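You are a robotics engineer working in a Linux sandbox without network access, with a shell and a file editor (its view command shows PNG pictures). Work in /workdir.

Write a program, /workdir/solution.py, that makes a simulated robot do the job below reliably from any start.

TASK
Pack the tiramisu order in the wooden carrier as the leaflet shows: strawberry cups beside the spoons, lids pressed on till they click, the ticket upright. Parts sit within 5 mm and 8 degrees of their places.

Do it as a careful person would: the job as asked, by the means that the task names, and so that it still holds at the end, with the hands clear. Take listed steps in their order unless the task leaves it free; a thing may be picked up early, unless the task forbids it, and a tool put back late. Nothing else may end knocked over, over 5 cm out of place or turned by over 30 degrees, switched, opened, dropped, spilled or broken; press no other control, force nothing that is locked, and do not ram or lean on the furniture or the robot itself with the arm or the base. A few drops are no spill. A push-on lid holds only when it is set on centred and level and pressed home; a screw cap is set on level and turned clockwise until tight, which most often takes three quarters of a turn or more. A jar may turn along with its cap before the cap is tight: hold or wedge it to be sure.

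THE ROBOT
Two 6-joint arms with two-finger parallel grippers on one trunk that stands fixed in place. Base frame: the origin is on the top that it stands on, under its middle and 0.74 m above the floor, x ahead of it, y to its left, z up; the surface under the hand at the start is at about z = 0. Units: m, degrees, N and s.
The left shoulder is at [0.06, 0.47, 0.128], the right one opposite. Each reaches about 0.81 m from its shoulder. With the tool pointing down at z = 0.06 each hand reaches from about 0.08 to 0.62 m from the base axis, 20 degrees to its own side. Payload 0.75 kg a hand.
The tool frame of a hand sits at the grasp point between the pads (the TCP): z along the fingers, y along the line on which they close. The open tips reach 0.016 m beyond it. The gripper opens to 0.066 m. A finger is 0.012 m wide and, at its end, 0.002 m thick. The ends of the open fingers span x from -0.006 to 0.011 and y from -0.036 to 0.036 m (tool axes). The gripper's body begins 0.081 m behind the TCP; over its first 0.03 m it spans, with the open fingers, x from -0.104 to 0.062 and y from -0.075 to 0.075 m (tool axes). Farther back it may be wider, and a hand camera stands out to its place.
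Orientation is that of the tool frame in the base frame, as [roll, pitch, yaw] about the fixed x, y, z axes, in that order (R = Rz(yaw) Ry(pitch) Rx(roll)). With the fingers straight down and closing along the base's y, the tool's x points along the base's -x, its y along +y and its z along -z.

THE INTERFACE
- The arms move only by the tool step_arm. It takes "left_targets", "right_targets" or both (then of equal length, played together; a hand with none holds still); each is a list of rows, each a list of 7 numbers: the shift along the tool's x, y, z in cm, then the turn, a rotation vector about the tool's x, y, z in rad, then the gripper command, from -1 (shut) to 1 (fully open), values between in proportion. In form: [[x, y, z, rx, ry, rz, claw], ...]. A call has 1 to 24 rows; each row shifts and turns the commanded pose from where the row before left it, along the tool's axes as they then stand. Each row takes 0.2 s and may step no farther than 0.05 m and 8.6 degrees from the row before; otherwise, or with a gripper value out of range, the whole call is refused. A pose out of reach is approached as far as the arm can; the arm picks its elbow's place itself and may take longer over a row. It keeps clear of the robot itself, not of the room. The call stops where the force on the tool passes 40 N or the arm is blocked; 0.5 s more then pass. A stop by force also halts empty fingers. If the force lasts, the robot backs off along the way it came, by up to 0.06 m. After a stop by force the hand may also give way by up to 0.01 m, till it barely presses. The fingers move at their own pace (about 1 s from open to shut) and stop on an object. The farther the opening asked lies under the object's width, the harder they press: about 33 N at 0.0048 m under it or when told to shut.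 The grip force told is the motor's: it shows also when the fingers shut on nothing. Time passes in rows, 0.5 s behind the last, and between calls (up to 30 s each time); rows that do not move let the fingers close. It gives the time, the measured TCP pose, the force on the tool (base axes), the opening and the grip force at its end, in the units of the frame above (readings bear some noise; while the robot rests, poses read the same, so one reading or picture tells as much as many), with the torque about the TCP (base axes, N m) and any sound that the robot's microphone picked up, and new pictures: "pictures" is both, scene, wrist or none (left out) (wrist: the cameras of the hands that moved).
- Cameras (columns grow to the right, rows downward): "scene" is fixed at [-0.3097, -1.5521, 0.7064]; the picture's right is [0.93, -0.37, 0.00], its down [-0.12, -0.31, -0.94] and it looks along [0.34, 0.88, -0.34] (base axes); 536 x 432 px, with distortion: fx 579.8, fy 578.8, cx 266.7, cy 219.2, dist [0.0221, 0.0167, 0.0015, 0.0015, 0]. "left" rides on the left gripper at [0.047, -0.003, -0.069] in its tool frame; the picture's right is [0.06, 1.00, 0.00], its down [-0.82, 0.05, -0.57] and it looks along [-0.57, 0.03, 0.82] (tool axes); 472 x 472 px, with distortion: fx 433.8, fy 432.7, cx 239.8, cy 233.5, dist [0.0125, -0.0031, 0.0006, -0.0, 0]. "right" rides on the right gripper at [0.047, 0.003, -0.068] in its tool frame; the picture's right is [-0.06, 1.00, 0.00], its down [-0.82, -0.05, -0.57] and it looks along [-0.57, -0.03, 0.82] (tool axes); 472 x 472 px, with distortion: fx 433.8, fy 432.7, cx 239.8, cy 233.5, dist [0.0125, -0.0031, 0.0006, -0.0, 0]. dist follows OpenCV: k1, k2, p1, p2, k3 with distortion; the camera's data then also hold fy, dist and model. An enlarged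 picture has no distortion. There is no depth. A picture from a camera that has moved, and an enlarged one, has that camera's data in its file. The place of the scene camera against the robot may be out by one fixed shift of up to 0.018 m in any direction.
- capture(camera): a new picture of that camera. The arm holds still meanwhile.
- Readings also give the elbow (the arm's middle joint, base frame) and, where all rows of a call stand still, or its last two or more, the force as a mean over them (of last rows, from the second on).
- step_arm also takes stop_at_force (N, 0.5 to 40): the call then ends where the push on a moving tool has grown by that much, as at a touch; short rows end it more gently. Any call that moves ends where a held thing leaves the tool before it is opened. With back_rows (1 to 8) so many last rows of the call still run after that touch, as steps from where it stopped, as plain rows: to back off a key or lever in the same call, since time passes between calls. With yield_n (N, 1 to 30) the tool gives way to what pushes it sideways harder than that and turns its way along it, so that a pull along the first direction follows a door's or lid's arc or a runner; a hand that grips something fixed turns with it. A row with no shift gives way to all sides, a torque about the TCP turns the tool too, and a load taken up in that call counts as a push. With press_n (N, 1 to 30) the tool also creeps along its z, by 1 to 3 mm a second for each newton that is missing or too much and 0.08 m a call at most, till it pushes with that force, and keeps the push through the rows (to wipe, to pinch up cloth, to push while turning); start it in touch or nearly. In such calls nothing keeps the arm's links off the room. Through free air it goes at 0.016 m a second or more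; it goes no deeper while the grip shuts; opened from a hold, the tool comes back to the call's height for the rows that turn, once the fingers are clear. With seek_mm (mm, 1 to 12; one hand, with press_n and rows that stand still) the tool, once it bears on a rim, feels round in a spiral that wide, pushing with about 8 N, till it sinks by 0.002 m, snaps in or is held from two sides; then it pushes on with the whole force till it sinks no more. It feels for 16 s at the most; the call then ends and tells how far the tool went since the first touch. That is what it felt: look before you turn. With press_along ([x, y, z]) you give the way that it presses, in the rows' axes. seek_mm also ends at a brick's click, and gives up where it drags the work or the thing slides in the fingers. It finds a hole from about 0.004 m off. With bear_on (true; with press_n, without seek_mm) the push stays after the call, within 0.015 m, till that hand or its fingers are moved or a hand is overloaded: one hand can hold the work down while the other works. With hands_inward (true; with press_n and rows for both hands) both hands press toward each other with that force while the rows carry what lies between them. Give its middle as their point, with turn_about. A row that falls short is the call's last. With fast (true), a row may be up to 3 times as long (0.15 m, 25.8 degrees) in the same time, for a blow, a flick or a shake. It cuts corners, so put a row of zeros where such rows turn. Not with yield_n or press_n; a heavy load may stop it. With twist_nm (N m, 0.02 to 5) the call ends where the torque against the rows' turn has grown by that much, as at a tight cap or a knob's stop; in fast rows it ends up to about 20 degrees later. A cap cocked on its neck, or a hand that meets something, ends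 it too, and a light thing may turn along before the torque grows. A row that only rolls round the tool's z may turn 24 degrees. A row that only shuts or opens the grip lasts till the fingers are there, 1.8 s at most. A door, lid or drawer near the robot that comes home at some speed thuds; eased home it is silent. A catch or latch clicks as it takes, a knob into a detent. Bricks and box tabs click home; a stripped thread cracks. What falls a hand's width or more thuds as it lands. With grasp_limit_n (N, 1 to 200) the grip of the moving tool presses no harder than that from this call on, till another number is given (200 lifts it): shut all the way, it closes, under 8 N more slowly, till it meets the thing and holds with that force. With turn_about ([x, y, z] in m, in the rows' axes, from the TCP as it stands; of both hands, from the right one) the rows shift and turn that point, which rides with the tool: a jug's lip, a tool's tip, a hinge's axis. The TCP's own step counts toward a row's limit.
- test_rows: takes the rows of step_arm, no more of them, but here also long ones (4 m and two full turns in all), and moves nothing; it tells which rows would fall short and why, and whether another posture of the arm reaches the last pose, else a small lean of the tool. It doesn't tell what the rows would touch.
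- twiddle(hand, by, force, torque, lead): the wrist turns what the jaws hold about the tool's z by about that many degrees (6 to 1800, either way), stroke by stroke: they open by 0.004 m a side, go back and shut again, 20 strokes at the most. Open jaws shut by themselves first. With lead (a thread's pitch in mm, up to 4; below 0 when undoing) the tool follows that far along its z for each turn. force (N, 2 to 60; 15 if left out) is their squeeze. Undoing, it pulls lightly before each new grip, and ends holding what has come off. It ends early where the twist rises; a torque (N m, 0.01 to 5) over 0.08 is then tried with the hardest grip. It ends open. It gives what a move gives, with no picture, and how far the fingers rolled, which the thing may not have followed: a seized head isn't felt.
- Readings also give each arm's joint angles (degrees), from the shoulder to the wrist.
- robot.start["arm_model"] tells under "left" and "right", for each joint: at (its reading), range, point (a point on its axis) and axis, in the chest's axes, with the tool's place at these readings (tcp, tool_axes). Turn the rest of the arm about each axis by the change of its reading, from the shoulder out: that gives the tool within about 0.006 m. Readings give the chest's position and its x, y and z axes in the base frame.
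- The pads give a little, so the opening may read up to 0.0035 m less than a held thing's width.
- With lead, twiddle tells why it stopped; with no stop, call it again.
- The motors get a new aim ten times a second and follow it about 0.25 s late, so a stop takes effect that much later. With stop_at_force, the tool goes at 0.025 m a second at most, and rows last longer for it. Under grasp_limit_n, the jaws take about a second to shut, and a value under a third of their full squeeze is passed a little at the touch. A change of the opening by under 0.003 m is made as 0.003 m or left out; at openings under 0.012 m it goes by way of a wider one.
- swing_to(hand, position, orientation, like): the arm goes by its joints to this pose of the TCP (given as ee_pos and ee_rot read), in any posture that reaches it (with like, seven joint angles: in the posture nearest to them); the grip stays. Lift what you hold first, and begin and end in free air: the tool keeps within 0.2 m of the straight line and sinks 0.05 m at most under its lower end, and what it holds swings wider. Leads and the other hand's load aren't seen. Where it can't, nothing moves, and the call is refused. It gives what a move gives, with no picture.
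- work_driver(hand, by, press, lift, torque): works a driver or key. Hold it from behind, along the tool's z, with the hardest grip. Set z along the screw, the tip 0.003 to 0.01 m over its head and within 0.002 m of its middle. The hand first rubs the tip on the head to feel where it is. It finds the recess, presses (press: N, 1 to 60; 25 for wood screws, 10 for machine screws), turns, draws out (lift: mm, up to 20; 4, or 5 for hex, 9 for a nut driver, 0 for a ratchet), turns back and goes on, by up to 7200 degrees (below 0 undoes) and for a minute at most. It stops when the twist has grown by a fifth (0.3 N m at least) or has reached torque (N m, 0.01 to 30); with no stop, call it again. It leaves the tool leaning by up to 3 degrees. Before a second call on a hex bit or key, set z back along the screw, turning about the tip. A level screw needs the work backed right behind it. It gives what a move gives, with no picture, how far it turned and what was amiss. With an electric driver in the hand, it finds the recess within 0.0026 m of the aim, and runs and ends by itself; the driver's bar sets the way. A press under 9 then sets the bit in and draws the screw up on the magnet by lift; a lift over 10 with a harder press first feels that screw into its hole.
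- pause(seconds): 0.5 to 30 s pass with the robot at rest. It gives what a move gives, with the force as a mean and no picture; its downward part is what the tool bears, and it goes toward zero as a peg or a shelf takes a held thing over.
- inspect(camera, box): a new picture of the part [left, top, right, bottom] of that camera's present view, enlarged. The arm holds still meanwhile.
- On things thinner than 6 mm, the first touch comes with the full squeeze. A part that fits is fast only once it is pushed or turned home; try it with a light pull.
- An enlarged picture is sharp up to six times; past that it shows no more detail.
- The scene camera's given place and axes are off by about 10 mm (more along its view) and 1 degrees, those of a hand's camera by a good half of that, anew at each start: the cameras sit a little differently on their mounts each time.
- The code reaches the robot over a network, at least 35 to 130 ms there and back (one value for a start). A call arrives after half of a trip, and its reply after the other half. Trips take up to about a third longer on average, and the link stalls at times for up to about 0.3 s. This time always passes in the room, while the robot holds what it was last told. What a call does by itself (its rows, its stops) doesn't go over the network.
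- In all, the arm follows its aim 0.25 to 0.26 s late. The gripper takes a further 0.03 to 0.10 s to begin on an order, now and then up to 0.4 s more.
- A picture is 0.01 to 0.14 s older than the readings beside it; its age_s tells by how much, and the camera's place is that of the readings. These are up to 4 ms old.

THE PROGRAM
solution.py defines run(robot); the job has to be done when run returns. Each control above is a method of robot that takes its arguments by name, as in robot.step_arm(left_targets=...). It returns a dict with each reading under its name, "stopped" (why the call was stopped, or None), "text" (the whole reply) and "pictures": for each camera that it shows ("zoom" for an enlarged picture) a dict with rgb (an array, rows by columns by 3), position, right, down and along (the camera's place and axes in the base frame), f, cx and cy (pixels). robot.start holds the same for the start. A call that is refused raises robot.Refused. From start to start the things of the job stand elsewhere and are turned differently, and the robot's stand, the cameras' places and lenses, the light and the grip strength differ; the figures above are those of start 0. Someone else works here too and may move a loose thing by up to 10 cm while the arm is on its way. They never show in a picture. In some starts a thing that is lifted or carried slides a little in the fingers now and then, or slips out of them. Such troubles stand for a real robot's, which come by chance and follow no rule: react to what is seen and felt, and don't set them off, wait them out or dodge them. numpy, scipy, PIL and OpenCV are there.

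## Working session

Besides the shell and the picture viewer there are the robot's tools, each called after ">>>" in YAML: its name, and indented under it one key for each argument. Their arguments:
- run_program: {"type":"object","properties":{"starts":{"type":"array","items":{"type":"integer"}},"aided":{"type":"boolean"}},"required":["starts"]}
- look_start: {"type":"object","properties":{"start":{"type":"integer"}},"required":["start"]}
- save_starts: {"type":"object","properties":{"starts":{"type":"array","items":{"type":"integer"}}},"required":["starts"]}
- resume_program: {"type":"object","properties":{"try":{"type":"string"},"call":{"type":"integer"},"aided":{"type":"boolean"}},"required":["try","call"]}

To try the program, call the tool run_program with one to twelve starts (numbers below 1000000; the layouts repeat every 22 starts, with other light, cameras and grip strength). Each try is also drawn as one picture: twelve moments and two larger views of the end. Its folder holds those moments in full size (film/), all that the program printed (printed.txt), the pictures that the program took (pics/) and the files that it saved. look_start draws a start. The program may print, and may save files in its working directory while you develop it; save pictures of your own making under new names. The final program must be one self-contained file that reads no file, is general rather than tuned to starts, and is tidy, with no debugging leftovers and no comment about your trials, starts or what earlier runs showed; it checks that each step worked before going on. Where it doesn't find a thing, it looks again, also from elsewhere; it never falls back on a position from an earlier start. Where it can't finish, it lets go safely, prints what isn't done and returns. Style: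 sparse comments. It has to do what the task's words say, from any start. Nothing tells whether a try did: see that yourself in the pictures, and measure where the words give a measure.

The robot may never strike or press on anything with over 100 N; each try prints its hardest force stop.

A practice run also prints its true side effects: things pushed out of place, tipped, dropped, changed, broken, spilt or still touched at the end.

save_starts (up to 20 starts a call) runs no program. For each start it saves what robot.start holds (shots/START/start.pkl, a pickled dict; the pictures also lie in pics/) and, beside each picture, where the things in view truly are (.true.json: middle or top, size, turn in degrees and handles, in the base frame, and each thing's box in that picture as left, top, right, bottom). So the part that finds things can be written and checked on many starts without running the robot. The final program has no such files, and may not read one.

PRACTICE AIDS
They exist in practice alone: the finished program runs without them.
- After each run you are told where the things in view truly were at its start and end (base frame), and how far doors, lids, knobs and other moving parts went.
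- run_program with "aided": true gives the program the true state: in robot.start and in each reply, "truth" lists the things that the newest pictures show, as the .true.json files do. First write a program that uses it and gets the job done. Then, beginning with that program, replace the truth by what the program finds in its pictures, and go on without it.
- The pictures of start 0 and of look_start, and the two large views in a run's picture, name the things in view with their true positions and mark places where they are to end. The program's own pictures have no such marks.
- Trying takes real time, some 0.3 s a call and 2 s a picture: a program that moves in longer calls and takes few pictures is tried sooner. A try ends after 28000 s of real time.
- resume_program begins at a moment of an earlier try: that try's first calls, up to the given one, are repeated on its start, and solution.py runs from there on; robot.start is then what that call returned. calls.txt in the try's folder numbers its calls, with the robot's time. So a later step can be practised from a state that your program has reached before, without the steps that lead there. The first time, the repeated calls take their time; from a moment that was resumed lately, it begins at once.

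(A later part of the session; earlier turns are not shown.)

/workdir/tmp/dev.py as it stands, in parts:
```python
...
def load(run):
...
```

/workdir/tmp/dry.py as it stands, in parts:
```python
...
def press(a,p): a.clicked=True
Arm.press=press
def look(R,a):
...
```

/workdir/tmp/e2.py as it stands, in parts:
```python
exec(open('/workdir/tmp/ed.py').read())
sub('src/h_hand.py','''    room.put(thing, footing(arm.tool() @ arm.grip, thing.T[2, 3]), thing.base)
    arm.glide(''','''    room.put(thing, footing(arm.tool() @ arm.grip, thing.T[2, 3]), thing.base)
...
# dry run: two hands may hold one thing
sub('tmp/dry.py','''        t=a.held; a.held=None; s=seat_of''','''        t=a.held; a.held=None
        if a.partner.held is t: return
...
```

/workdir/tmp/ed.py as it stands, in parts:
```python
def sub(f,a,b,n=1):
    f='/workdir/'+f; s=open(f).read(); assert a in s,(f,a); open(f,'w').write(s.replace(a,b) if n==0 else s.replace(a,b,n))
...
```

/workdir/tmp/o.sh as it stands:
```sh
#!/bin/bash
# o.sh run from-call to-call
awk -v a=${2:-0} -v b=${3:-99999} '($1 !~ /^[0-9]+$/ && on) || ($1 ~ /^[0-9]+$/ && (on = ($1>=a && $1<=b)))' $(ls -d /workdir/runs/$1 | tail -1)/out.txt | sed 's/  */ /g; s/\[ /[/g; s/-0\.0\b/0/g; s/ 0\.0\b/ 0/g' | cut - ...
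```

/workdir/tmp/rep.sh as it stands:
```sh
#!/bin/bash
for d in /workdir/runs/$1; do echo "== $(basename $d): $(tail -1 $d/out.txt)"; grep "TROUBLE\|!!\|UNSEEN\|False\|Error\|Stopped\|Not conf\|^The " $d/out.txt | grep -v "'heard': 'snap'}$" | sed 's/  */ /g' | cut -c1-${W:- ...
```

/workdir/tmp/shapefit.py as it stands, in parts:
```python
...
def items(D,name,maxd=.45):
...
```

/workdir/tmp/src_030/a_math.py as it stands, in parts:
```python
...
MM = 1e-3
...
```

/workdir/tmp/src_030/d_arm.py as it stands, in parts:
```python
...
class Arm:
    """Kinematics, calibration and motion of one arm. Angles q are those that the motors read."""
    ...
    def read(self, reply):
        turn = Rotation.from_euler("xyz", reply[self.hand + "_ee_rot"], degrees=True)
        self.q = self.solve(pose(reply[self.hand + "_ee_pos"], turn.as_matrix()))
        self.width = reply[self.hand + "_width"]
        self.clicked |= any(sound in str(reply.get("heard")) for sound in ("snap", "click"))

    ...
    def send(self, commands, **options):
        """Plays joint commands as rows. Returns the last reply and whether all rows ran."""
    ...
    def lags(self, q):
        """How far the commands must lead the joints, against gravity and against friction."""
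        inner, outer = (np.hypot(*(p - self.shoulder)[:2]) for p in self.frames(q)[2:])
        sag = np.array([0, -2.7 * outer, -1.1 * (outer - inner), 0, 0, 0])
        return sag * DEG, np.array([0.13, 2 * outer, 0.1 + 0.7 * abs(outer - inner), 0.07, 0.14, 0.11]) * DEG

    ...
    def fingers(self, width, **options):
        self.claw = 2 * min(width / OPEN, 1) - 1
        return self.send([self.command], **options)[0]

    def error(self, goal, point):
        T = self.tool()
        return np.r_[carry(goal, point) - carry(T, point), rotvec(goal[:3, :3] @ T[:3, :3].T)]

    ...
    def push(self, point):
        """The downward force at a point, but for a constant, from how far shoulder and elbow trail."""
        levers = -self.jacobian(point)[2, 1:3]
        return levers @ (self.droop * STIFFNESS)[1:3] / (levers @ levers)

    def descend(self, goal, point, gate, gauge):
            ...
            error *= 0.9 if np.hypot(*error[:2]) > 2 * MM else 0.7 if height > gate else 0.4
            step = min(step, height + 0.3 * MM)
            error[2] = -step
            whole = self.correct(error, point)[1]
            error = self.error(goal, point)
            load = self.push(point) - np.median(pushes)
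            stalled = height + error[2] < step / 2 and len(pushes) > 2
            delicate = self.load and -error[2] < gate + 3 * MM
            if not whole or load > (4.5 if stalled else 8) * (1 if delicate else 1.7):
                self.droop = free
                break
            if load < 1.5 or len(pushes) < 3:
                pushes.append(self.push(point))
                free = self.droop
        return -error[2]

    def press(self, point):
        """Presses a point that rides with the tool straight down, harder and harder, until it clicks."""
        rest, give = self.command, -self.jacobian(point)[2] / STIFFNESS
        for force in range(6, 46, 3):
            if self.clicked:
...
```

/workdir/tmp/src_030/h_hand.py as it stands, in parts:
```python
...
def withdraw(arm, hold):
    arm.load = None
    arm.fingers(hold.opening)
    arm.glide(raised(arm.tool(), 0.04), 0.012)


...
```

```bash
cd /workdir; W=130 bash tmp/rep.sh '030*' | awk '/lower -> False/{n++; next} /^==/{if(n)print "   lowerFalse x" n; n=0} {print} END{print "   lowerFalse x" n}'; cat tmp/fin.py; python3 tmp/fin.py '030*'; grep -h "press" runs/030_start48/out.txt | cut -c1-250
```

```text
== 030_start45:  761  1060 end, real 953 s
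   lowerFalse x1
== 030_start46:  811  1072 end, real 1009 s
   lowerFalse x4
== 030_start47:  812  1048 end, real 988 s
   lowerFalse x3
== 030_start48:  768  1069 end, real 947 s
   lowerFalse x1
== 030_start49:  741  1043 end, real 918 s
== 030_start50:  819  1069 end, real 978 s
 495 666 !! step_arm None {'right hand out of reach, approached as far as the arm can': "row 1 (row 1: the arm would meet the robo
 497 668 !! step_arm None {'right hand out of reach, approached as far as the arm can': "row 3 (row 3: the arm would meet the robo
 497 668 pick TROUBLE the fingers missed the lid
   lowerFalse x2
== 030_start51:  796  1070 end, real 959 s
   lowerFalse x2
== 030_start52:  800  1080 end, real 984 s
   lowerFalse x1
== 030_start53:  789  1126 end, real 972 s
 65 118 !! step_arm stopped in row 7 (left hand): the held thing left the tool; the commanded pose is now the measured one {}
 65 118 pick TROUBLE the ice pack slipped out of the fingers
== 030_start54:  787  1040 end, real 949 s
== 030_start55:  799  1143 end, real 1028 s
   lowerFalse x3
== 030_start56:  801  1073 end, real 989 s
 52 103 pick TROUBLE the ice pack isn't where it was
   lowerFalse x3
# final poses of parts in the carrier's frame, from the aided log's last sightings
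exec(open('/workdir/tmp/dev.py').read())
for run in sys.argv[1:]:
  for d in sorted(glob.glob('/workdir/runs/'+run)):
    L=pickle.load(open(d+'/log.pkl','rb')); got={}
    for n,k,r in L:
        tr=r.get('truth')
        if tr and r['pictures']:
            tr=tr['things'] if isinstance(tr,dict) else tr
            for t in tr:
                if 'carrier' in t['name']: C=truthT(t)
            for t in tr:
                p=carry(inv(C),t['centre'])*1e3
                for kind in (ICE,HOLDER,STRAWBERRY,COFFEE,LID,SPOON,TICKET):
                    if NAMES[kind.name] in t['name']:
                        for i,s in enumerate(seats(kind)):
                            if np.hypot(*(p[:2]-s[:2,3]*1e3))<12: got[kind.name[:3]+str(i)]='%.0f,%.0f z%.0f y%.0f t%s'%(*(p[:2]-s[:2,3]*1e3),p[2],wrap((t['yaw']*DEG-yaw_of(C))*(0 if kind.round else 1))/DEG,t['tilt'])
    print(d[14:],'; '.join(k+' '+v for k,v in got.items()))
030_start45 ice0 0,-0 z17 y0 t0; pot0 -1,-0 z60 y-180 t0; str0 1,-1 z35 y0 t0; str1 -1,0 z35 y0 t0; cof0 -1,-1 z35 y0 t0; cof1 -0,-1 z35 y0 t0; lid0 1,-1 z66 y0 t0; lid1 -1,0 z66 y0 t0; lid2 -1,-1 z66 y0 t0; lid3 -0,-1 z66 y0 t0; spo0 1,-2 z55 y0 t1; spo1 -0,2 z55 y0 t5; spo2 1,-3 z55 y0 t4; spo3 1,3 z55 y0 t5; tic0 0,-1 z63 y0 t0
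030_start46 ice0 0,0 z17 y0 t0; pot0 -2,0 z60 y0 t0; str0 -3,1 z35 y0 t0; str1 -2,2 z35 y0 t0; cof0 -2,0 z35 y0 t0; cof1 -2,1 z35 y0 t0; lid0 -4,1 z66 y0 t0; lid1 -2,2 z66 y0 t0; lid2 -2,0 z66 y0 t0; lid3 -2,1 z66 y0 t0; spo0 -0,2 z55 y0 t1; spo1 -1,3 z55 y0 t6; spo2 -0,-2 z55 y0 t4; spo3 -0,3 z55 y0 t4; tic0 0,2 z63 y0 t3
030_start47 ice0 -0,-1 z17 y-179 t0; pot0 1,-2 z60 y-180 t0; str0 -1,-2 z35 y0 t0; str1 1,-2 z35 y0 t0; cof0 -1,-2 z35 y0 t0; cof1 0,-1 z35 y0 t0; lid0 -1,-2 z66 y0 t0; lid1 1,-2 z66 y0 t0; lid2 -1,-2 z66 y0 t0; lid3 0,-1 z66 y0 t0; spo0 -1,3 z55 y0 t2; spo1 0,-1 z55 y0 t1; spo2 0,3 z55 y0 t6; spo3 1,2 z55 y1 t2; tic0 0,0 z63 y0 t0
030_start48 ice0 0,0 z17 y0 t0; pot0 0,0 z60 y-180 t0; str0 0,1 z35 y0 t0; str1 -1,-1 z35 y0 t0; cof0 -1,0 z35 y0 t0; cof1 0,-1 z35 y0 t0; lid0 0,1 z66 y0 t0; lid1 -0,-2 z67 y0 t0; lid2 -1,0 z66 y0 t0; lid3 0,-1 z66 y0 t0; spo0 -0,2 z55 y0 t1; spo1 0,3 z55 y0 t5; spo2 -1,3 z55 y0 t2; spo3 -0,2 z55 y0 t1; tic0 -1,2 z62 y0 t5
030_start49 ice0 0,-0 z17 y0 t0; pot0 1,-0 z60 y0 t0; str0 0,-0 z35 y0 t0; str1 2,-1 z35 y0 t0; cof0 1,1 z35 y0 t0; cof1 3,0 z35 y0 t0; lid0 0,-0 z66 y0 t0; lid1 2,-1 z66 y0 t0; lid2 1,1 z66 y0 t0; lid3 3,0 z66 y0 t0; spo0 0,-2 z55 y-180 t3; spo1 1,2 z55 y-180 t3; spo2 1,2 z55 y-180 t2; spo3 1,1 z55 y-180 t3; tic0 -0,-1 z63 y0 t1
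030_start50 ice0 -1,1 z17 y0 t0; pot0 0,-0 z60 y0 t0; str0 2,0 z35 y0 t0; str1 -2,2 z35 y0 t0; cof0 -0,0 z35 y0 t0; cof1 0,1 z35 y0 t0; lid0 2,0 z66 y0 t0; lid1 -2,2 z66 y0 t0; lid2 -0,0 z66 y0 t0; lid3 0,1 z66 y0 t0; spo0 1,-1 z55 y-180 t2; spo1 0,-2 z55 y-180 t2; spo2 0,-3 z55 y-180 t6; spo3 0,-2 z55 y-180 t4; tic0 -1,3 z62 y0 t5
030_start51 ice0 0,-1 z17 y-180 t0; pot0 -2,0 z60 y-180 t0; str0 -1,-0 z35 y0 t0; str1 -0,-1 z35 y0 t0; cof0 -0,-1 z35 y0 t0; cof1 -2,1 z35 y0 t0; lid0 -1,-0 z66 y0 t0; lid1 -0,-1 z66 y0 t0; lid2 -0,-1 z66 y0 t0; lid3 -2,1 z66 y0 t0; spo0 -1,2 z55 y0 t2; spo1 0,2 z55 y0 t2; spo2 0,-2 z55 y0 t3; spo3 -1,2 z55 y0 t4; tic0 -1,-2 z62 y0 t4
030_start52 ice0 -1,0 z17 y-180 t0; pot0 -2,0 z60 y0 t0; str0 -1,-0 z35 y0 t0; str1 -3,1 z35 y0 t0; cof0 -1,1 z35 y0 t0; cof1 -3,0 z35 y0 t0; lid0 -1,-0 z66 y0 t0; lid1 -3,1 z66 y0 t0; lid2 -1,1 z66 y0 t0; lid3 -3,0 z66 y0 t0; spo0 -1,2 z55 y0 t2; spo1 -1,2 z55 y0 t3; spo2 -2,-2 z55 y0 t4; spo3 -1,2 z55 y0 t5; tic0 -1,-2 z62 y0 t4
030_start53 ice0 0,1 z17 y-180 t0; pot0 0,-0 z60 y-180 t0; str0 2,0 z35 y0 t0; str1 1,-1 z35 y0 t0; cof0 -0,0 z35 y0 t0; cof1 -1,-1 z35 y0 t0; lid0 2,0 z66 y0 t0; lid1 1,-1 z66 y0 t0; lid2 -0,0 z66 y0 t0; lid3 -1,-1 z66 y0 t0; spo0 -1,2 z55 y0 t2; spo1 -2,3 z55 y0 t6; spo2 -1,-3 z55 y0 t6; spo3 0,-2 z55 y0 t4; tic0 -0,2 z63 y0 t2
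030_start54 ice0 1,-0 z17 y0 t0; pot0 0,-0 z60 y-180 t0; str0 0,-1 z35 y0 t0; str1 1,-1 z35 y0 t0; cof0 1,0 z35 y0 t0; cof1 -1,1 z35 y0 t0; lid0 0,-1 z66 y0 t0; lid1 1,-1 z66 y0 t0; lid2 1,0 z66 y0 t0; lid3 -1,1 z66 y0 t0; spo0 -0,-2 z55 y0 t4; spo1 -0,3 z55 y0 t6; spo2 0,3 z55 y0 t4; spo3 -1,-2 z55 y0 t3; tic0 1,2 z63 y0 t3
030_start55 ice0 1,-1 z17 y0 t0; pot0 -0,-1 z60 y0 t0; str0 -2,-1 z35 y0 t0; str1 -2,-1 z35 y0 t0; cof0 -2,-0 z35 y0 t0; cof1 0,-0 z35 y0 t0; lid0 -2,-1 z66 y0 t0; lid1 -2,-1 z66 y0 t0; lid2 -2,-0 z66 y0 t0; lid3 0,-0 z66 y0 t0; spo0 -0,2 z55 y0 t2; spo1 0,-1 z55 y0 t2; spo2 -0,-2 z55 y0 t0; spo3 2,-2 z55 y0 t3; tic0 0,1 z63 y0 t3
030_start56 ice0 -0,-1 z17 y0 t0; pot0 -0,-0 z60 y1 t0; str0 -2,0 z35 y0 t0; str1 1,0 z35 y0 t0; cof0 -2,-2 z35 y0 t0; cof1 0,1 z35 y0 t0; lid0 -2,0 z66 y0 t0; lid1 1,0 z66 y0 t0; lid2 -2,-2 z66 y0 t0; lid3 0,1 z66 y0 t0; spo0 -2,-2 z55 y0 t6; spo1 -0,4 z55 y0 t4; spo2 0,-1 z55 y0 t3; spo3 0,-1 z55 y1 t3; tic0 -0,2 z62 y0 t5
 360   497 press_on right lid
 374   515    press [ 2  2 14] [0.0 0.0 0.0 0.0 0.0 0.0]
 375   516   press_on -> True
 415   571 press_on right lid
 430   590    press [ -7 -19   8] [-0.0  0.0  0.0  0.1  0.1  0.0]
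 431   591   press_on -> True
 471   644 press_on right lid
 485   662    press [-4 -6 12] [0.0 0.0 0.0 0.0 0.0 0.0]
 486   664   press_on -> True
 529   724 press_on right lid
 544   743    press [ -7 -16   8] [-0.1 -0.1  0.0  0.1 -0.1  0.0]
 545   745   press_on -> True
```

```bash
cd /workdir; W=260 bash tmp/o.sh 030_start48 400 440; python3 - <<'EOF'
import pickle,numpy as np
L=pickle.load(open('/workdir/runs/030_start48/log.pkl','rb'))
for i in list(range(408,436))+[len(L)-1]:
    n,k,r=L[i]
    tr=r.get('truth'); 
    tr=(tr['things'] if isinstance(tr,dict) else tr) if tr else []
    print(i,n,r.get('heard'),np.round(r.get('right_ee_pos',0),4),r.get('right_wrist_force'),[(t['name'][:5],t['centre'],t['tilt']) for t in tr if ('lid' in t['name'] or 'cup' in t['name']) and np.hypot(t['centre'][0]-.262,t['centre'][1]-.131)<.02] if r['pictures'] else '')
print([t for t in tr if 'lid' in t['name']][:1])
EOF
```

```text
 401 557 fit#314 l carrie OK 0.97/0.97 296 [0.1 0.1 0.2 0.1 0 0] tru [4.9 0 0.2] y0 t0
 401 557 fit#315 r lid OK 0.73/0.92 58 [0.6 0.4 -0.3 0.3 -0.2 0] tru [4.5 -0.8 0.5] y88 t1
 401 557 fit#316 r carrie OK 1.00/1.00 40 [0.2 0.4 -0.1 0 0 0] tru [4.6 -0.2 -0.1] y0 t0
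 401 557 fit#317 l lid OK 1.00/1.00 65 [0.1 0.1 -0.5 0.4 -0.2 0.1] tru [4.9 -0.4 0.2] y88 t1
 411 567 descend gate 7: 22.9/1.6 16.5/1.3 11.8/0.1 10.3/0.4 6.0/0.5 2.0/0.8 1.7/0.6 1.1/0.3 0.9/1.2 0.7/1.8 0.5/1.4 [-0.4 0.1 -0.3]
 413 567 fit#318 l carrie OK 0.98/0.98 291 [-0.1 -0.4 0.1 0.1 0 0] tru [5.2 -0.7 0.1] y0 t0
 413 567 fit#319 r lid OK 0.79/0.88 34 [0.0 -0.1 0.2 -0.9 1.4 0] tru [5.7 -0.7 0] y88 t0
 413 567 fit#320 r carrie OK 1.00/1.00 24 [0.0 0.3 -0.1 0 0 0] tru [4.9 -1.1 -0.1] y0 t0
 413 567 fit#321 l lid OK 1.00/1.00 55 [0 0.1 -0.4 0.4 -0.5 0] tru [6.0 -0.3 -0.2] y88 t0
 413 567 lower -> True
 414 569 !! step_arm None {'heard': 'snap'}
 415 571 press_on right lid
 416 575 shut 0 F 0.2
 429 589 descend gate 8: 26.9/1.1!-3 20.6/0.4 13.5/1.4 10.8/1.3 10.6/2.0 5.7/0.8 5.4/1.1 5.3/1.2 5.4/2.0 5.2/0.8 4.9/1.1!3 5.0/0.8!5 5.0/1.2!6 5.0/1.1!7 [-0.7 0.2 -0.1]
 430 590 press [-7 -19 8] [0 0 0 0.1 0.1 0]
 431 591 press_on -> True
 431 591 check lid
 435 601 fit#322 l carrie OK 0.96/0.96 284 [0.0 -0.2 0.4 0.2 -0.2 -0.1] tru [5.2 -0.7 0.5] y0 t0
 435 601 fit#323 l lid OK 1.00/1.00 74 [1.3 0.1 0.1 0 0 0] tru [5.6 -0.3 -0.2] y87 t0
 435 601 fit#324 l strawb BAD 0.00/0.00 0 [0.0 0 0 0 0 0] tru [4.6 -1.3 0.6] y-13 t0
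 435 601 fit#325 l strawb BAD 0.00/0.00 0 [0.0 0 0 0 0 0] tru [5.1 -1.0 0.6] y-34 t0
 435 601 fit#326 l coffee OK 0.97/0.97 86 [-0.4 -0.1 -0.1 0 0 0] tru [5.2 -0.7 0] y-110 t0
 435 601 fit#327 l coffee OK 0.92/0.92 83 [-0.4 0.1 -0.1 0 0 0] tru [4.2 0 0.3] y15 t0
 435 601 pack lid 
 435 601 search lid
 438 607 fit#328 r lid OK 1.00/1.00 96 [0.2 0 -0.4 0 0.1 0] tru [5.5 -1.4 -0.2] y-87 t0
 438 607 search -> True
 438 607 pick right lid tilt 0 w56
 440 609 fit#329 r lid OK 0.86/0.86 83 [0 0 -0.2 0 0.1 0] tru [5.5 -1.4 0.1] y-87 t0
408 step_arm None [0.263  0.1242 0.0776] [0.9, -0.8, 6.3] 
409 step_arm None [0.2635 0.1249 0.0774] [4.0, 10.9, 9.6] 
410 step_arm None [0.2637 0.1253 0.0772] [6.4, 17.8, 12.8] 
411 step_arm None [0.2635 0.125  0.077 ] [3.3, 6.9, 8.0] 
412 capture None 0 None [('straw', [0.261, 0.13, 0.035], 0), ('domed', [0.261, 0.13, 0.067], 0)]
413 capture None 0 None [('straw', [0.261, 0.13, 0.035], 0), ('domed', [0.261, 0.13, 0.067], 0)]
414 step_arm snap [0.2634 0.1251 0.0772] [3.5, 7.8, 1.1] 
415 step_arm None [0.2619 0.1224 0.1085] [-1.4, -2.4, -7.7] 
416 step_arm None [0.2619 0.1236 0.1146] [0.4, 2.2, -5.0] 
417 step_arm None [0.2634 0.1234 0.1083] [-6.1, -17.4, -1.7] 
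418 step_arm None [0.2642 0.1229 0.1012] [-3.3, -10.8, 1.4] 
419 step_arm None [0.2642 0.1232 0.0986] [-2.8, -11.6, 1.8] 
420 step_arm None [0.2637 0.1254 0.0983] [1.2, 5.3, 5.9] 
421 step_arm None [0.2638 0.1233 0.0935] [10.7, 27.5, 1.8] 
422 step_arm None [0.2627 0.1246 0.0931] [3.1, 9.5, 9.3] 
423 step_arm None [0.2631 0.1248 0.093 ] [-0.7, -2.3, 5.9] 
424 step_arm None [0.2634 0.1255 0.0931] [7.0, 17.8, 14.7] 
425 step_arm None [0.2628 0.1242 0.0929] [6.8, 21.8, 2.4] 
426 step_arm None [0.263  0.1245 0.0926] [1.3, 3.4, 10.3] 
427 step_arm None [0.2629 0.1242 0.0927] [0.4, 2.2, 10.8] 
428 step_arm None [0.263  0.1246 0.0927] [2.6, 7.7, 15.2] 
429 step_arm None [0.2631 0.1245 0.0927] [-7.3, -19.6, 7.4] 
430 step_arm None [0.2631 0.1245 0.0927] [-7.4, -18.6, 7.9] 
431 step_arm None [0.2637 0.1225 0.1236] [-8.2, -23.2, -5.6] 
432 step_arm None [0.2637 0.1223 0.1232] [4.6, 11.9, 3.5] 
433 step_arm None [ 0.2088 -0.4545  0.2651] [8.8, 1.8, 3.9] 
434 step_arm None [ 0.2083 -0.4547  0.2651] [6.2, 0.8, 2.9] 
435 capture None 0 None [('straw', [0.262, 0.13, 0.035], 0), ('domed', [0.262, 0.13, 0.067], 0)]
768 step_arm None [ 0.2079 -0.4569  0.2573] [0.3, 0.8, -7.9] 
[{'name': 'domed lid', 'centre': [0.334, 0.089, 0.066], 'size': [0.056, 0.056, 0.016], 'yaw': 175.0, 'tilt': 0, 'foot_top_z': [0.058, 0.075]}]
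```

```bash
cd /workdir; cat > tmp/snap.py <<'EOF'
import pickle,glob,sys,numpy as np,os,re
for d in sorted(glob.glob('/workdir/runs/'+sys.argv[1])):
    L=pickle.load(open(d+'/log.pkl','rb')); out=open(d+'/out.txt').read().split('\n'); res=[]
    ev=[(int(l.split()[0]),l) for l in out if re.match(r' *\d+ +\d+ ',l)]
    starts=[i for i,l in ev if 'press_on ' in l and '->' not in l]
    for s in starts:
        pe=[i for i,l in ev if '   press ' in l and i>s][0]; de=[i for i,l in ev if 'descend' in l and i>s][0]
        low=[i for i,l in ev if 'lower ->' in l and i<=s][-1]; pk=[i for i,l in ev if ' pick ' in l and i<=s][-1]
        h=[(i,L[i][2]['heard']) for i in range(pk,pe+3) if L[i][2].get('heard')]
        ph=''.join(('lower' if i<=low else 'release' if i<=s else 'desc' if i<=de else 'press%d'%(3+3*(i-de)))+('' if w=='snap' else '('+w+')') for i,w in h)
        c=None
        for i in range(low-1,len(L)):
            tr=L[i][2].get('truth')
            if not tr or not L[i][2]['pictures']: continue
            tr=tr['things'] if isinstance(tr,dict) else tr; lids=[np.array(t['centre']) for t in tr if 'lid' in t['name'] and t['centre'][2]>.05]
            hand='left' if 'left' in [l for i_,l in ev if i_==s and 'press_on' in l][0] else 'right'
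            p=np.array(L[pe][2][hand+'_ee_pos']); lids=[l for l in lids if np.hypot(*(l-p)[:2])<.03]
            if lids:
                if c is None: c0=lids[0][2]
                c=lids[0][2]
        res.append('%s %.0f>%.0f'%(ph,c0*1e3,c*1e3) if c else ph)
    print(os.path.basename(d),' | '.join(res))
EOF
python3 tmp/snap.py '0[23][078]*'
```

```text
020_start1 press6 66>66 | desc 66>66 | press6 66>66 | press12 66>66
020_start2  |  | 
020_start5 press9 66>66 | press12 66>66 | press9 66>66 | press9 66>66
020_start7 
027_start21 press6 67>66 | press6 68>66 | press6 67>66 | press6 67>66
027_start22 press6 71>66 | press12 67>66 | press6 67>66 | desc 67>66
027_start25 desc 67>66 | desc 68>66 | desc 67>66 | desc 67>66
027_start33 press6 68>66 | press9 68>66 | press6 68>66 | press12 68>66
027_start34 press9 68>66 | press6 69>66 | press6 67>66 | press6 68>66
027_start39 desc 67>66 | desc 68>66 | press6 67>66 | desc 67>66
027_start40 press6 68>66 | desc 67>66 | press6 68>66 | desc 67>66
027_start41 
028_start23 press9 67>66 | desc 67>66 | press6 67>66 | press9 68>66
028_start26 desc 67>66 | press6 67>66 | press6 67>66 | press9 68>66
028_start27 press9 68>66 | press15 67>66 | press9 67>66 | press6 67>66
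028_start28 press9 67>66 | press9 67>66 | lower 66>66 | desc 67>66
028_start29 press6 67>66 | press12 68>66 | press6 67>66 | press9 67>66
028_start30 press6 68>66 | desc 67>66 | press6 67>66 | desc 67>66
028_start35 press6 67>66 | desc 67>66 | press6 68>66 | press9 68>66
028_start38 press6 72>66 | desc 67>66 | press6 67>66 | press6 67>66
028_start41 desc 67>66 | press9 68>66 | press6 67>66 | press6 67>66
028_start44 press6 67>66 | press9 68>66 | press6 68>66 | press6 67>66
030_start45 lower 67>66 | press6 67>66 | desc 67>66 | press6 68>66
030_start46 desc 67>66 | press6 68>66 | press6 67>66 | press6 67>66
030_start47 desc 68>66 | press6 68>66 | press6 68>66 | press6 67>66
030_start48 desc 67>66 | release 67>67 | desc 67>66 | desc 71>66
030_start49 desc 67>66 | press6 67>66 | desc 67>66 | desc 67>66
030_start50 desc 67>66 | desc 67>66 | desc 67>66 | press6 67>66
030_start51 desc 68>66 | press6 69>66 | press6 67>66 | press6 67>66
030_start52 desc 67>66 | desc 69>66 | press6 67>66 | desc 67>66
030_start53 press9 68>66 | press6 67>66 | desc 69>66 | press6 68>66
030_start54 press6 67>66 | press6 68>66 | press9 68>66 | desc 67>66
030_start55 press6 67>66 | press6 67>66 | press6 67>66 | press6 68>66
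030_start56 press6 67>66 | desc 68>66 | desc 68>66 | press6 67>66
```

```bash
cd /workdir; cat > tmp/cmove.py <<'EOF'
import pickle,glob,sys,numpy as np,os,re
for d in sorted(glob.glob('/workdir/runs/'+sys.argv[1])):
    L=pickle.load(open(d+'/log.pkl','rb')); out=open(d+'/out.txt').read().split('\n'); res=[]; last=None
    ev=[(int(l.split()[0]),l) for l in out if re.match(r' *\d+ +\d+ ',l)]
    for i,(n,k,r) in enumerate(L):
        tr=r.get('truth')
        if not tr or not r['pictures']: continue
        for t in (tr['things'] if isinstance(tr,dict) else tr):
            if 'carrier' in t['name']:
                c=np.r_[np.array(t['centre'][:2])*1e3,t['yaw']]
                if last is not None and np.abs(c-last[1]).max()>1.5: res.append('%d-%d %s %s'%(last[0],i,[l.split()[3] for j,l in ev if j<=i and ' pack ' in l][-1],(c-last[1]).round()))
                last=i,c
    if res: print(os.path.basename(d),res)
EOF
python3 tmp/cmove.py '0[23][078]*' | grep -v "^020"; W=250 bash tmp/o.sh 030_start56 46 66
```

```text
030_start51 ['113-123 pot [ 0.  3. -1.]']
030_start56 ['388-409 lid [5. 4. 2.]']
 48 91 carrier [0.3 0.1] -98.12936845280201 []
 48 91 pack ice pack 
 48 91 search ice pack
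 50 100 fit#204 l ice pa OK 1.00/1.00 96 [-0.5 0.1 1.5 -0.1 0.1 0] tru [10.7 0.6 1.5] y-0 t0
 50 100 search -> True
 50 100 pick left ice pack tilt 0 w36
 52 103 fit#205 l ice pa BAD 0.00/0.00 0 [0.1 0 0 0 0 0] tru [-50.2 55.6 0] y1 t0
 52 103 pick TROUBLE the ice pack isn't where it was
 52 103 recover 
 52 103 search carrier
 54 108 fit#206 l carrie OK 0.99/0.99 415 [0.0 -0.3 0.1 0.1 0.2 0] tru [7.4 -0.6 0] y-0 t0
 54 108 search -> True
 54 108 search ice pack
 56 112 fit#207 l ice pa BAD 0.00/0.00 0 [0.1 0 0 0 0 0] tru [-63.1 67.6 0] y2 t0
 56 112 fit#208 l ice pa OK 1.00/1.00 93 [-4.5 -1.0 0.8 -0.1 0.1 -0.3] tru [10.4 -0.1 0.8] y-0 t0
 56 112 search -> True
 56 112 pick left ice pack tilt 24 w36
 58 115 fit#209 l ice pa OK 0.98/0.98 54 [-0.4 0.5 1.6 0 0.2 0.1] tru [10.1 0.4 1.6] y-0 t0
```

```bash
cd /workdir; W=250 bash tmp/o.sh 030_start50 486 520;  W=250 bash tmp/o.sh 030_start53 60 75
```

```text
 486 651 fit#370 l carrie OK 0.97/0.97 184 [-1.3 -0.3 0.1 0 0.1 -0.2] tru [6.3 1.2 0.1] y0 t0
 486 651 fit#371 l lid OK 0.97/0.97 73 [0.5 -0.1 -0.1 0 0 0] tru [6.8 0.9 0.4] y-75 t0
 486 651 fit#372 l strawb BAD 0.00/0.00 0 [0 0 0 0 0 0] tru [6.4 -1.0 0.1] y-106 t0
 486 651 fit#373 l strawb BAD 0.00/0.00 0 [0.0 0 0 0 0 0] tru [6.2 1.2 -0.2] y-135 t0
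 486 651 fit#374 l coffee BAD 0.00/0.00 0 [0 0 0 0 0 0] tru [6.5 0.6 0.1] y98 t0
 486 651 fit#375 l coffee OK 0.94/0.94 79 [0.6 -0.2 0.1 -0.1 0 0] tru [7.0 1.8 0.2] y11 t0
 486 651 pack lid 
 486 651 search lid
 489 657 fit#376 r lid OK 1.00/1.00 73 [0.1 -0.5 0.5 -0.1 0 0] tru [8.6 -0.1 0.7] y10 t0
 489 657 search -> True
 489 657 pick right lid tilt -16 w56
 491 662 fit#377 r lid OK 1.00/1.00 96 [-0.1 -0.5 1.3 0 0 0.1] tru [8.5 -0.5 1.5] y10 t0
 495 666 !! step_arm None {'right hand out of reach, approached as far as the arm can': "row 1 (row 1: the arm would meet the robot's body; short by 0.003 m and 0 degrees)"}
 495 666 descend gate 16: 28.7/1.0 22.3/0.3 22.2/0.5!13 22.1/0.7!-5 [-0.1 -0.1 -0.2]
 497 668 !! step_arm None {'right hand out of reach, approached as far as the arm can': "row 3 (row 3: the arm would meet the robot's body; short by 0.003 m and 0 degrees)"}
 497 668 pick TROUBLE the fingers missed the lid
 497 668 recover 
 497 668 search carrier
 500 676 fit#378 l carrie OK 0.99/0.99 354 [0.2 -0.7 0.2 -0.1 0 -0.1] tru [7.3 1.5 0.2] y0 t0
 500 676 search -> True
 500 676 search lid
 503 682 fit#379 r lid OK 1.00/1.00 75 [-0.2 0.7 0.6 0 0 0] tru [8.3 0.1 0.9] y10 t0
 503 682 search -> True
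 503 682 pick right lid tilt -16 w56
 505 686 fit#380 r lid OK 1.00/1.00 96 [0.1 0.3 1.3 0 0 -0.1] tru [8.4 0.4 1.5] y10 t0
 515 696 descend gate 16: 28.6/1.5 24.1/0.8 19.6/0.8 17.0/0.1 14.7/1.3 12.8/1.1!5 9.0/1.5!-3 6.5/1.0 2.1/0.9 -0.3/0.6 [0.4 0 0]
 516 697 shut 55.3 F 8.2
 518 699 fit#381 r lid OK 0.88/0.90 69 [-0.1 -0.2 0.1 -0.2 0.6 0] tru [8.4 1.3 0.9] y9 t1
 63 114 descend gate 14: 24.7/0.6 18.7/0.5 15.5/0.8 13.7/0.6 11.3/0.2 9.2/0.6 7.1/1.0 3.2/0.5 0.5/0.5 [0.1 0 -0.1]
 64 116 shut 35.4 F 19.3
 65 118 !! step_arm stopped in row 7 (left hand): the held thing left the tool; the commanded pose is now the measured one {}
 65 118 pick TROUBLE the ice pack slipped out of the fingers
 65 118 recover 
 67 122 search carrier
 70 127 fit#204 l carrie OK 1.00/1.00 405 [0.5 0.3 0.2 0.1 -0.1 0] tru [5.6 -2.8 0.2] y-0 t0
 70 127 fit#205 l coffee OK 0.94/0.94 102 [-0.5 0.1 0.4 -0.1 0.1 0] tru [4.4 -1.8 0.4] y-154 t0
 70 127 search -> True
 70 127 search ice pack
 72 132 fit#206 l ice pa OK 1.00/1.00 96 [-1.8 2.0 -0.4 0.1 0.1 -3.5] tru [8.6 -1.3 -0.4] y-1 t0
 72 132 search -> True
 72 132 pick left ice pack tilt -8 w36
 74 138 fit#207 l ice pa OK 1.00/1.00 64 [1.4 0.4 0.4 0 0.2 0] tru [7.6 -0.2 0.4] y-1 t0
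```

```bash
cd /workdir; W=250 bash tmp/o.sh 030_start56 368 412; python3 - <<'EOF'
import pickle,numpy as np
L=pickle.load(open('/workdir/runs/030_start56/log.pkl','rb'))
for i in list(range(386,410)):
    n,k,r=L[i]
    if n=='step_arm':
        h='left' if 'left_targets' in k else 'right'
        print(i,h,len(k[h+'_targets']),r.get('heard'),np.round(np.array(r[h+'_ee_pos'])*1e3,1),r[h+'_ee_rot'],r[h+'_wrist_force'],r[h+'_width'])
EOF
```

```text
 368 504 lower -> False
 371 509 fit#339 l carrie OK 1.00/1.00 156 [0.6 -0.4 0.7 0 0 0] tru [6.8 -0.4 0.7] y-0 t0
 374 510 fit#340 l carrie OK 1.00/1.00 156 [0.2 -0.4 0.7 0 0 0.1] tru [6.7 -0.2 0.7] y-0 t0
 374 510 fit#341 r lid BAD 0.39/0.39 29 [1.4 0.4 -0.2 -0.9 1.8 0] tru [6.9 1.4 -0.7] y84 t4
 374 510 fit#342 r lid BAD 0.39/0.39 29 [0.8 0.4 -0.2 -1.1 2.7 -0.1] tru [7.0 1.0 -0.7] y84 t4
 374 510 fit#343 r carrie BAD 0.00/0.00 0 [-0.1 0.7 0 0 0 -0.1] tru [7.6 -0.1 0] y-0 t0
 374 510 fit#344 l lid OK 0.90/0.90 57 [0.1 0.3 0.9 -1.4 3.2 -0.1] tru [6.8 0.1 1.0] y84 t4
 386 522 descend gate 7: 26.1/1.8 18.4/2.1 14.0/0.6 12.1/0.4 7.4/0.1 6.3/1.0 6.2/0.9 5.9/1.3 5.8/1.3 1.9/1.2 1.5/1.1 1.3/0.9!3 0.5/1.1!4 [-0.2 0 0]
 388 522 fit#345 l carrie OK 1.00/1.00 133 [0.2 -0.4 0.4 0 0 0] tru [6.5 -0.3 0.4] y-0 t0
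 388 522 fit#346 r lid OK 0.79/0.79 41 [-0.2 -0.2 0.9 -0.3 0 0] tru [7.4 -0.4 0.5] y84 t1
 388 522 fit#347 r carrie BAD 0.00/0.00 0 [0 0 0 0 0 0] tru [6.7 -0.2 0] y-0 t0
 388 522 fit#348 l lid OK 1.00/1.00 37 [0.2 0.1 -0.3 0 0 0] tru [7.0 -0.3 0.6] y84 t1
 388 522 lower -> True
 390 525 press_on right lid
 391 530 shut 0.2 F 0.1
 402 540 descend gate 8: 10.1/1.8!-3 13.4/0.8 10.2/0.7 8.4/0.6 8.5/3.1 7.2/1.7 7.0/1.4 6.5/2.0 6.5/1.6 6.2/1.4!4 6.1/1.4!5 5.8/1.4!7 [-0.4 0.4 0.1]
 403 541 !! step_arm None {'heard': 'snap'}
 404 542 press [1 4 21] [0 -1 11] [0.6 0.6 0.3 0.3 0.6 -0.6]
 405 543 press_on -> True
 405 543 check lid
 409 552 fit#349 l carrie BAD 0.29/0.29 62 [-1.9 -0.4 -0.6 -0.1 0.2 0] tru [1.6 -2.3 -0.7] y-2 t0
 409 552 fit#350 l carrie OK 0.97/0.99 223 [-4.6 5.1 0.4 0 0.2 2.1] tru [7.8 -0.2 0.4] y0 t0
 409 552 fit#351 l lid OK 1.00/1.00 69 [0.2 -1.6 0 0 0 0] tru [7.8 -0.7 0.5] y82 t0
 409 552 fit#352 l strawb BAD 0.00/0.00 0 [0 0 0 0 0 0] tru [6.3 -1.1 0.3] y-6 t0
 409 552 fit#353 l strawb OK 0.68/0.68 26 [0.7 1.4 0 0 0 0] tru [7.8 0.1 0.3] y74 t0
 409 552 fit#354 l coffee OK 0.93/0.93 57 [0.6 0 -0.2 -0.1 0.1 0] tru [8.1 -0.3 0.3] y-2 t0
 409 552 fit#355 l coffee BAD 1.00/1.00 11 [0.3 0.1 0 0 0 0] tru [7.3 -0.5 0.6] y150 t0
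 409 552 pack lid 
 409 552 search lid
 412 559 fit#356 r lid OK 1.00/1.00 96 [-0.8 -0.2 -0.5 0 0.1 0] tru [7.1 -1.1 -0.2] y82 t0
 412 559 fit#357 r lid BAD 0.00/0.00 0 [2.2 -0.5 0 0 0 0] tru [7.7 -1.6 0.3] y82 t0
 412 559 fit#358 r lid BAD 0.00/0.00 0 [11.4 4.7 0.6 0 -0.1 0] tru [80.8 88.6 0.9] y82 t0
 412 559 fit#359 r lid BAD 0.00/0.00 0 [14.4 3.5 0.7 0 -0.1 0] tru [143.8 18.4 1.0] y82 t0
 412 559 fit#360 r lid BAD 0.00/0.00 0 [8.4 5.6 0.8 0 -0.1 0] tru [117.9 85.5 1.0] y82 t0
 412 559 fit#361 r lid BAD 0.00/0.00 0 [0.0 0 0 0 0 0] tru [113.5 123.9 0.2] y82 t0
 412 559 search -> True
 412 559 pick right lid tilt 8 w56
386 right 2 None [343.2  27.7  67.5] [-178.4, 37.4, -65.9] [0.0, 0.0, 10.3] 0.0551
389 right 1 None [342.9  25.4  58. ] [-178.7, 36.7, -66.2] [2.8, 3.5, 5.3] 0.066
390 right 7 None [342.9  22.   84.1] [-179.8, 35.4, -66.7] [-1.7, -2.0, -8.5] 0.066
391 right 1 None [342.7  24.4  92.7] [-178.9, 36.0, -66.4] [6.2, 7.0, -2.5] 0.0002
392 right 2 None [344.2  24.9  96. ] [-179.0, 35.7, -66.8] [-13.8, -14.2, -1.6] 0.0002
393 right 2 None [343.7  25.4  92.8] [-179.9, 35.6, -66.8] [-14.8, -15.1, -1.3] 0.0002
394 right 2 None [344.8  25.9  91.1] [-179.8, 35.5, -66.7] [-11.9, -15.3, -0.7] 0.0002
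395 right 2 None [346.7  27.2  91.1] [-178.7, 35.6, -66.1] [2.2, 1.5, 4.8] 0.0002
396 right 2 None [345.5  26.7  89.8] [-179.4, 35.6, -66.6] [4.6, 5.3, 5.1] 0.0002
397 right 2 None [344.8  26.9  89.6] [-179.8, 35.9, -67.0] [9.7, 8.1, 9.1] 0.0002
398 right 2 None [345.6  27.   89.1] [-179.6, 36.1, -67.0] [4.6, 2.4, 9.3] 0.0002
399 right 2 None [345.3  26.8  89.1] [-179.6, 35.9, -67.0] [12.9, 12.6, 11.8] 0.0002
400 right 2 None [345.1  26.6  88.8] [-179.4, 35.7, -66.8] [2.6, 0.0, 9.3] 0.0002
401 right 2 None [345.   26.8  88.7] [-179.3, 35.7, -66.6] [6.9, 5.0, 12.0] 0.0002
402 right 2 None [344.9  26.8  88.5] [-179.2, 35.6, -66.5] [3.5, 2.1, 12.1] 0.0002
403 right 2 snap [344.7  24.7  88.3] [-177.8, 34.0, -64.5] [0.8, 3.5, 20.7] 0.0002
404 right 1 None [344.3  26.3  88.3] [-178.7, 35.1, -65.6] [-0.3, -0.7, 11.4] 0.0002
405 right 5 None [343.8  24.1 118.7] [179.2, 34.8, -67.8] [-2.1, -1.9, -8.7] 0.0002
406 right 1 None [344.1  24.5 120.6] [179.5, 34.9, -67.6] [6.1, 6.2, -3.3] 0.0658
407 right 21 None [ 205.7 -457.5  262.3] [-178.0, -20.2, -175.1] [10.3, 1.3, 4.9] 0.0658
408 left 8 None [286.1  69.5 206.9] [178.9, -1.6, 153.2] [-9.6, 14.6, -6.6] 0.0656
```

```bash
cd /workdir; cat > tmp/sink.py <<'EOF'
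import pickle,glob,sys,numpy as np,os,re,collections
S=collections.defaultdict(list)
for d in sorted(glob.glob('/workdir/runs/'+sys.argv[1])):
    L=pickle.load(open(d+'/log.pkl','rb')); out=open(d+'/out.txt').read().split('\n')
    ev=[(int(l.split()[0]),l) for l in out if re.match(r' *\d+ +\d+ ',l)]
    for i,l in ev:
        if 'lower -> True' not in l: continue
        kind=[l.split()[3] for j,l in ev if j<=i and ' pack ' in l][-1]
        h='left' if 'left_targets' in L[i+1][1] else 'right'
        j=max(j for j in range(i) if L[j][0]=='step_arm'); P=lambda k:np.array(L[k][2][h+'_ee_pos'])*1e3
        o=[k for k in range(i+1,i+4) if L[k][2][h+'_width']>L[j][2][h+'_width']+.004][0]
        S[kind].append(np.r_[P(o)[2]-P(j)[2],np.hypot(*(P(o)-P(j))[:2]),P(o+1)[2]-P(j)[2],np.hypot(*(P(o+1)-P(j))[:2])])
np.set_printoptions(precision=1,suppress=True)
for k,v in S.items():
    v=np.array(v); print(k,len(v),'sink',np.percentile(v[:,0],[0,5,50,100]),'side',np.percentile(v[:,1],[50,95,100]),'rise',np.percentile(v[:,2],[0,5,50,100]),'side',np.percentile(v[:,3],[50,95,100]))
EOF
python3 tmp/sink.py '0[23][08]_start[2-9][0-9]'
```

```text
Traceback (most recent call last):
  File "/workdir/tmp/sink.py", line 11, in <module>
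    o=[k for k in range(i+1,i+4) if L[k][2][h+'_width']>L[j][2][h+'_width']+.004][0]
                                    ~~~~~~~^^^^^^^^^^^^
KeyError: 'left_width'
```

```bash
cd /workdir; sed -i "s/if L\[k\]\[2\]\[h+'_width'\]>/if L[k][2].get(h+'_width',0)>/" tmp/sink.py; python3 tmp/sink.py '0[23][08]_start[2-9][0-9]'
```

```text
left 22 sink [-2.9 -2.  -0.2  0.1] side [0.4 1.4 1.4] rise [30.2 32.2 36.5 40.1] side [1.  2.4 5. ]
pot 22 sink [-3.  -2.9 -0.5  0.2] side [0.2 1.  1. ] rise [32.7 33.  36.6 39.7] side [1.2 2.  2.5]
strawberry 44 sink [-3.8 -2.6 -0.3  0.1] side [0.2 1.4 1.8] rise [31.1 32.8 37.2 40.1] side [1.  2.4 4.2]
coffee 44 sink [-3.8 -3.2 -0.3  0.2] side [0.4 1.1 1.3] rise [31.3 32.9 36.  38.6] side [1.2 2.8 4.2]
lid 88 sink [-11.5  -7.4  -0.9   1.4] side [0.5 2.  2.5] rise [13.  23.4 33.7 42.6] side [1.6 4.  5.7]
spoon 88 sink [-12.4  -6.   -0.2   0.9] side [0.3 1.7 3.6] rise [19.3 29.9 35.5 38.8] side [1.1 3.1 5.9]
ticket 22 sink [-3.3 -2.6 -0.5  0.1] side [0.3 1.1 1.3] rise [33.1 34.  35.9 39. ] side [1.  2.7 3.7]
```

```bash
cd /workdir; cat > tmp/e3.py <<'EOF'
exec(open('/workdir/tmp/ed.py').read())
sub('src/d_arm.py','''(1 if delicate else 1.7):
                self.droop = free
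                break
            if load < 1.5 or len(pushes) < 3:
                pushes.append(self.push(point))
                free = self.droop
        return -error[2]
''','''(1 if delicate else 1.7):
                break
            if load < 1.5 or len(pushes) < 3:
                pushes.append(self.push(point))
                free = self.droop if -error[2] > gate + 2 * MM else free
        self.droop = free
        return -error[2]

    def relax(self):
        """Stops pushing on whatever the tool bears on."""
        self.send([self.q + self.lags(self.q)[0] + self.droop])
''')
sub('src/h_hand.py','''    arm.load = None
    arm.fingers(hold.opening)''','''    arm.load = None
    arm.relax()
    arm.fingers(hold.opening)''')
sub('tmp/dry.py','Arm.press=press','Arm.press=press; Arm.relax=lambda a:None')
EOF
python3 tmp/e3.py; python3 build.py tmp/logger.py; grep -n "def descend" -A 36 src/d_arm.py | tail -16
```

```text
207-            whole = self.correct(error, point)[1]
208-            error = self.error(goal, point)
209-            load = self.push(point) - np.median(pushes)
210-            stalled = height + error[2] < step / 2 and len(pushes) > 2
211-            delicate = self.load and -error[2] < gate + 3 * MM
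212-            if not whole or load > (4.5 if stalled else 8) * (1 if delicate else 1.7):
213-                break
214-            if load < 1.5 or len(pushes) < 3:
215-                pushes.append(self.push(point))
216-                free = self.droop if -error[2] > gate + 2 * MM else free
217-        self.droop = free
218-        return -error[2]
219-
220-    def relax(self):
221-        """Stops pushing on whatever the tool bears on."""
222-        self.send([self.q + self.lags(self.q)[0] + self.droop])
```

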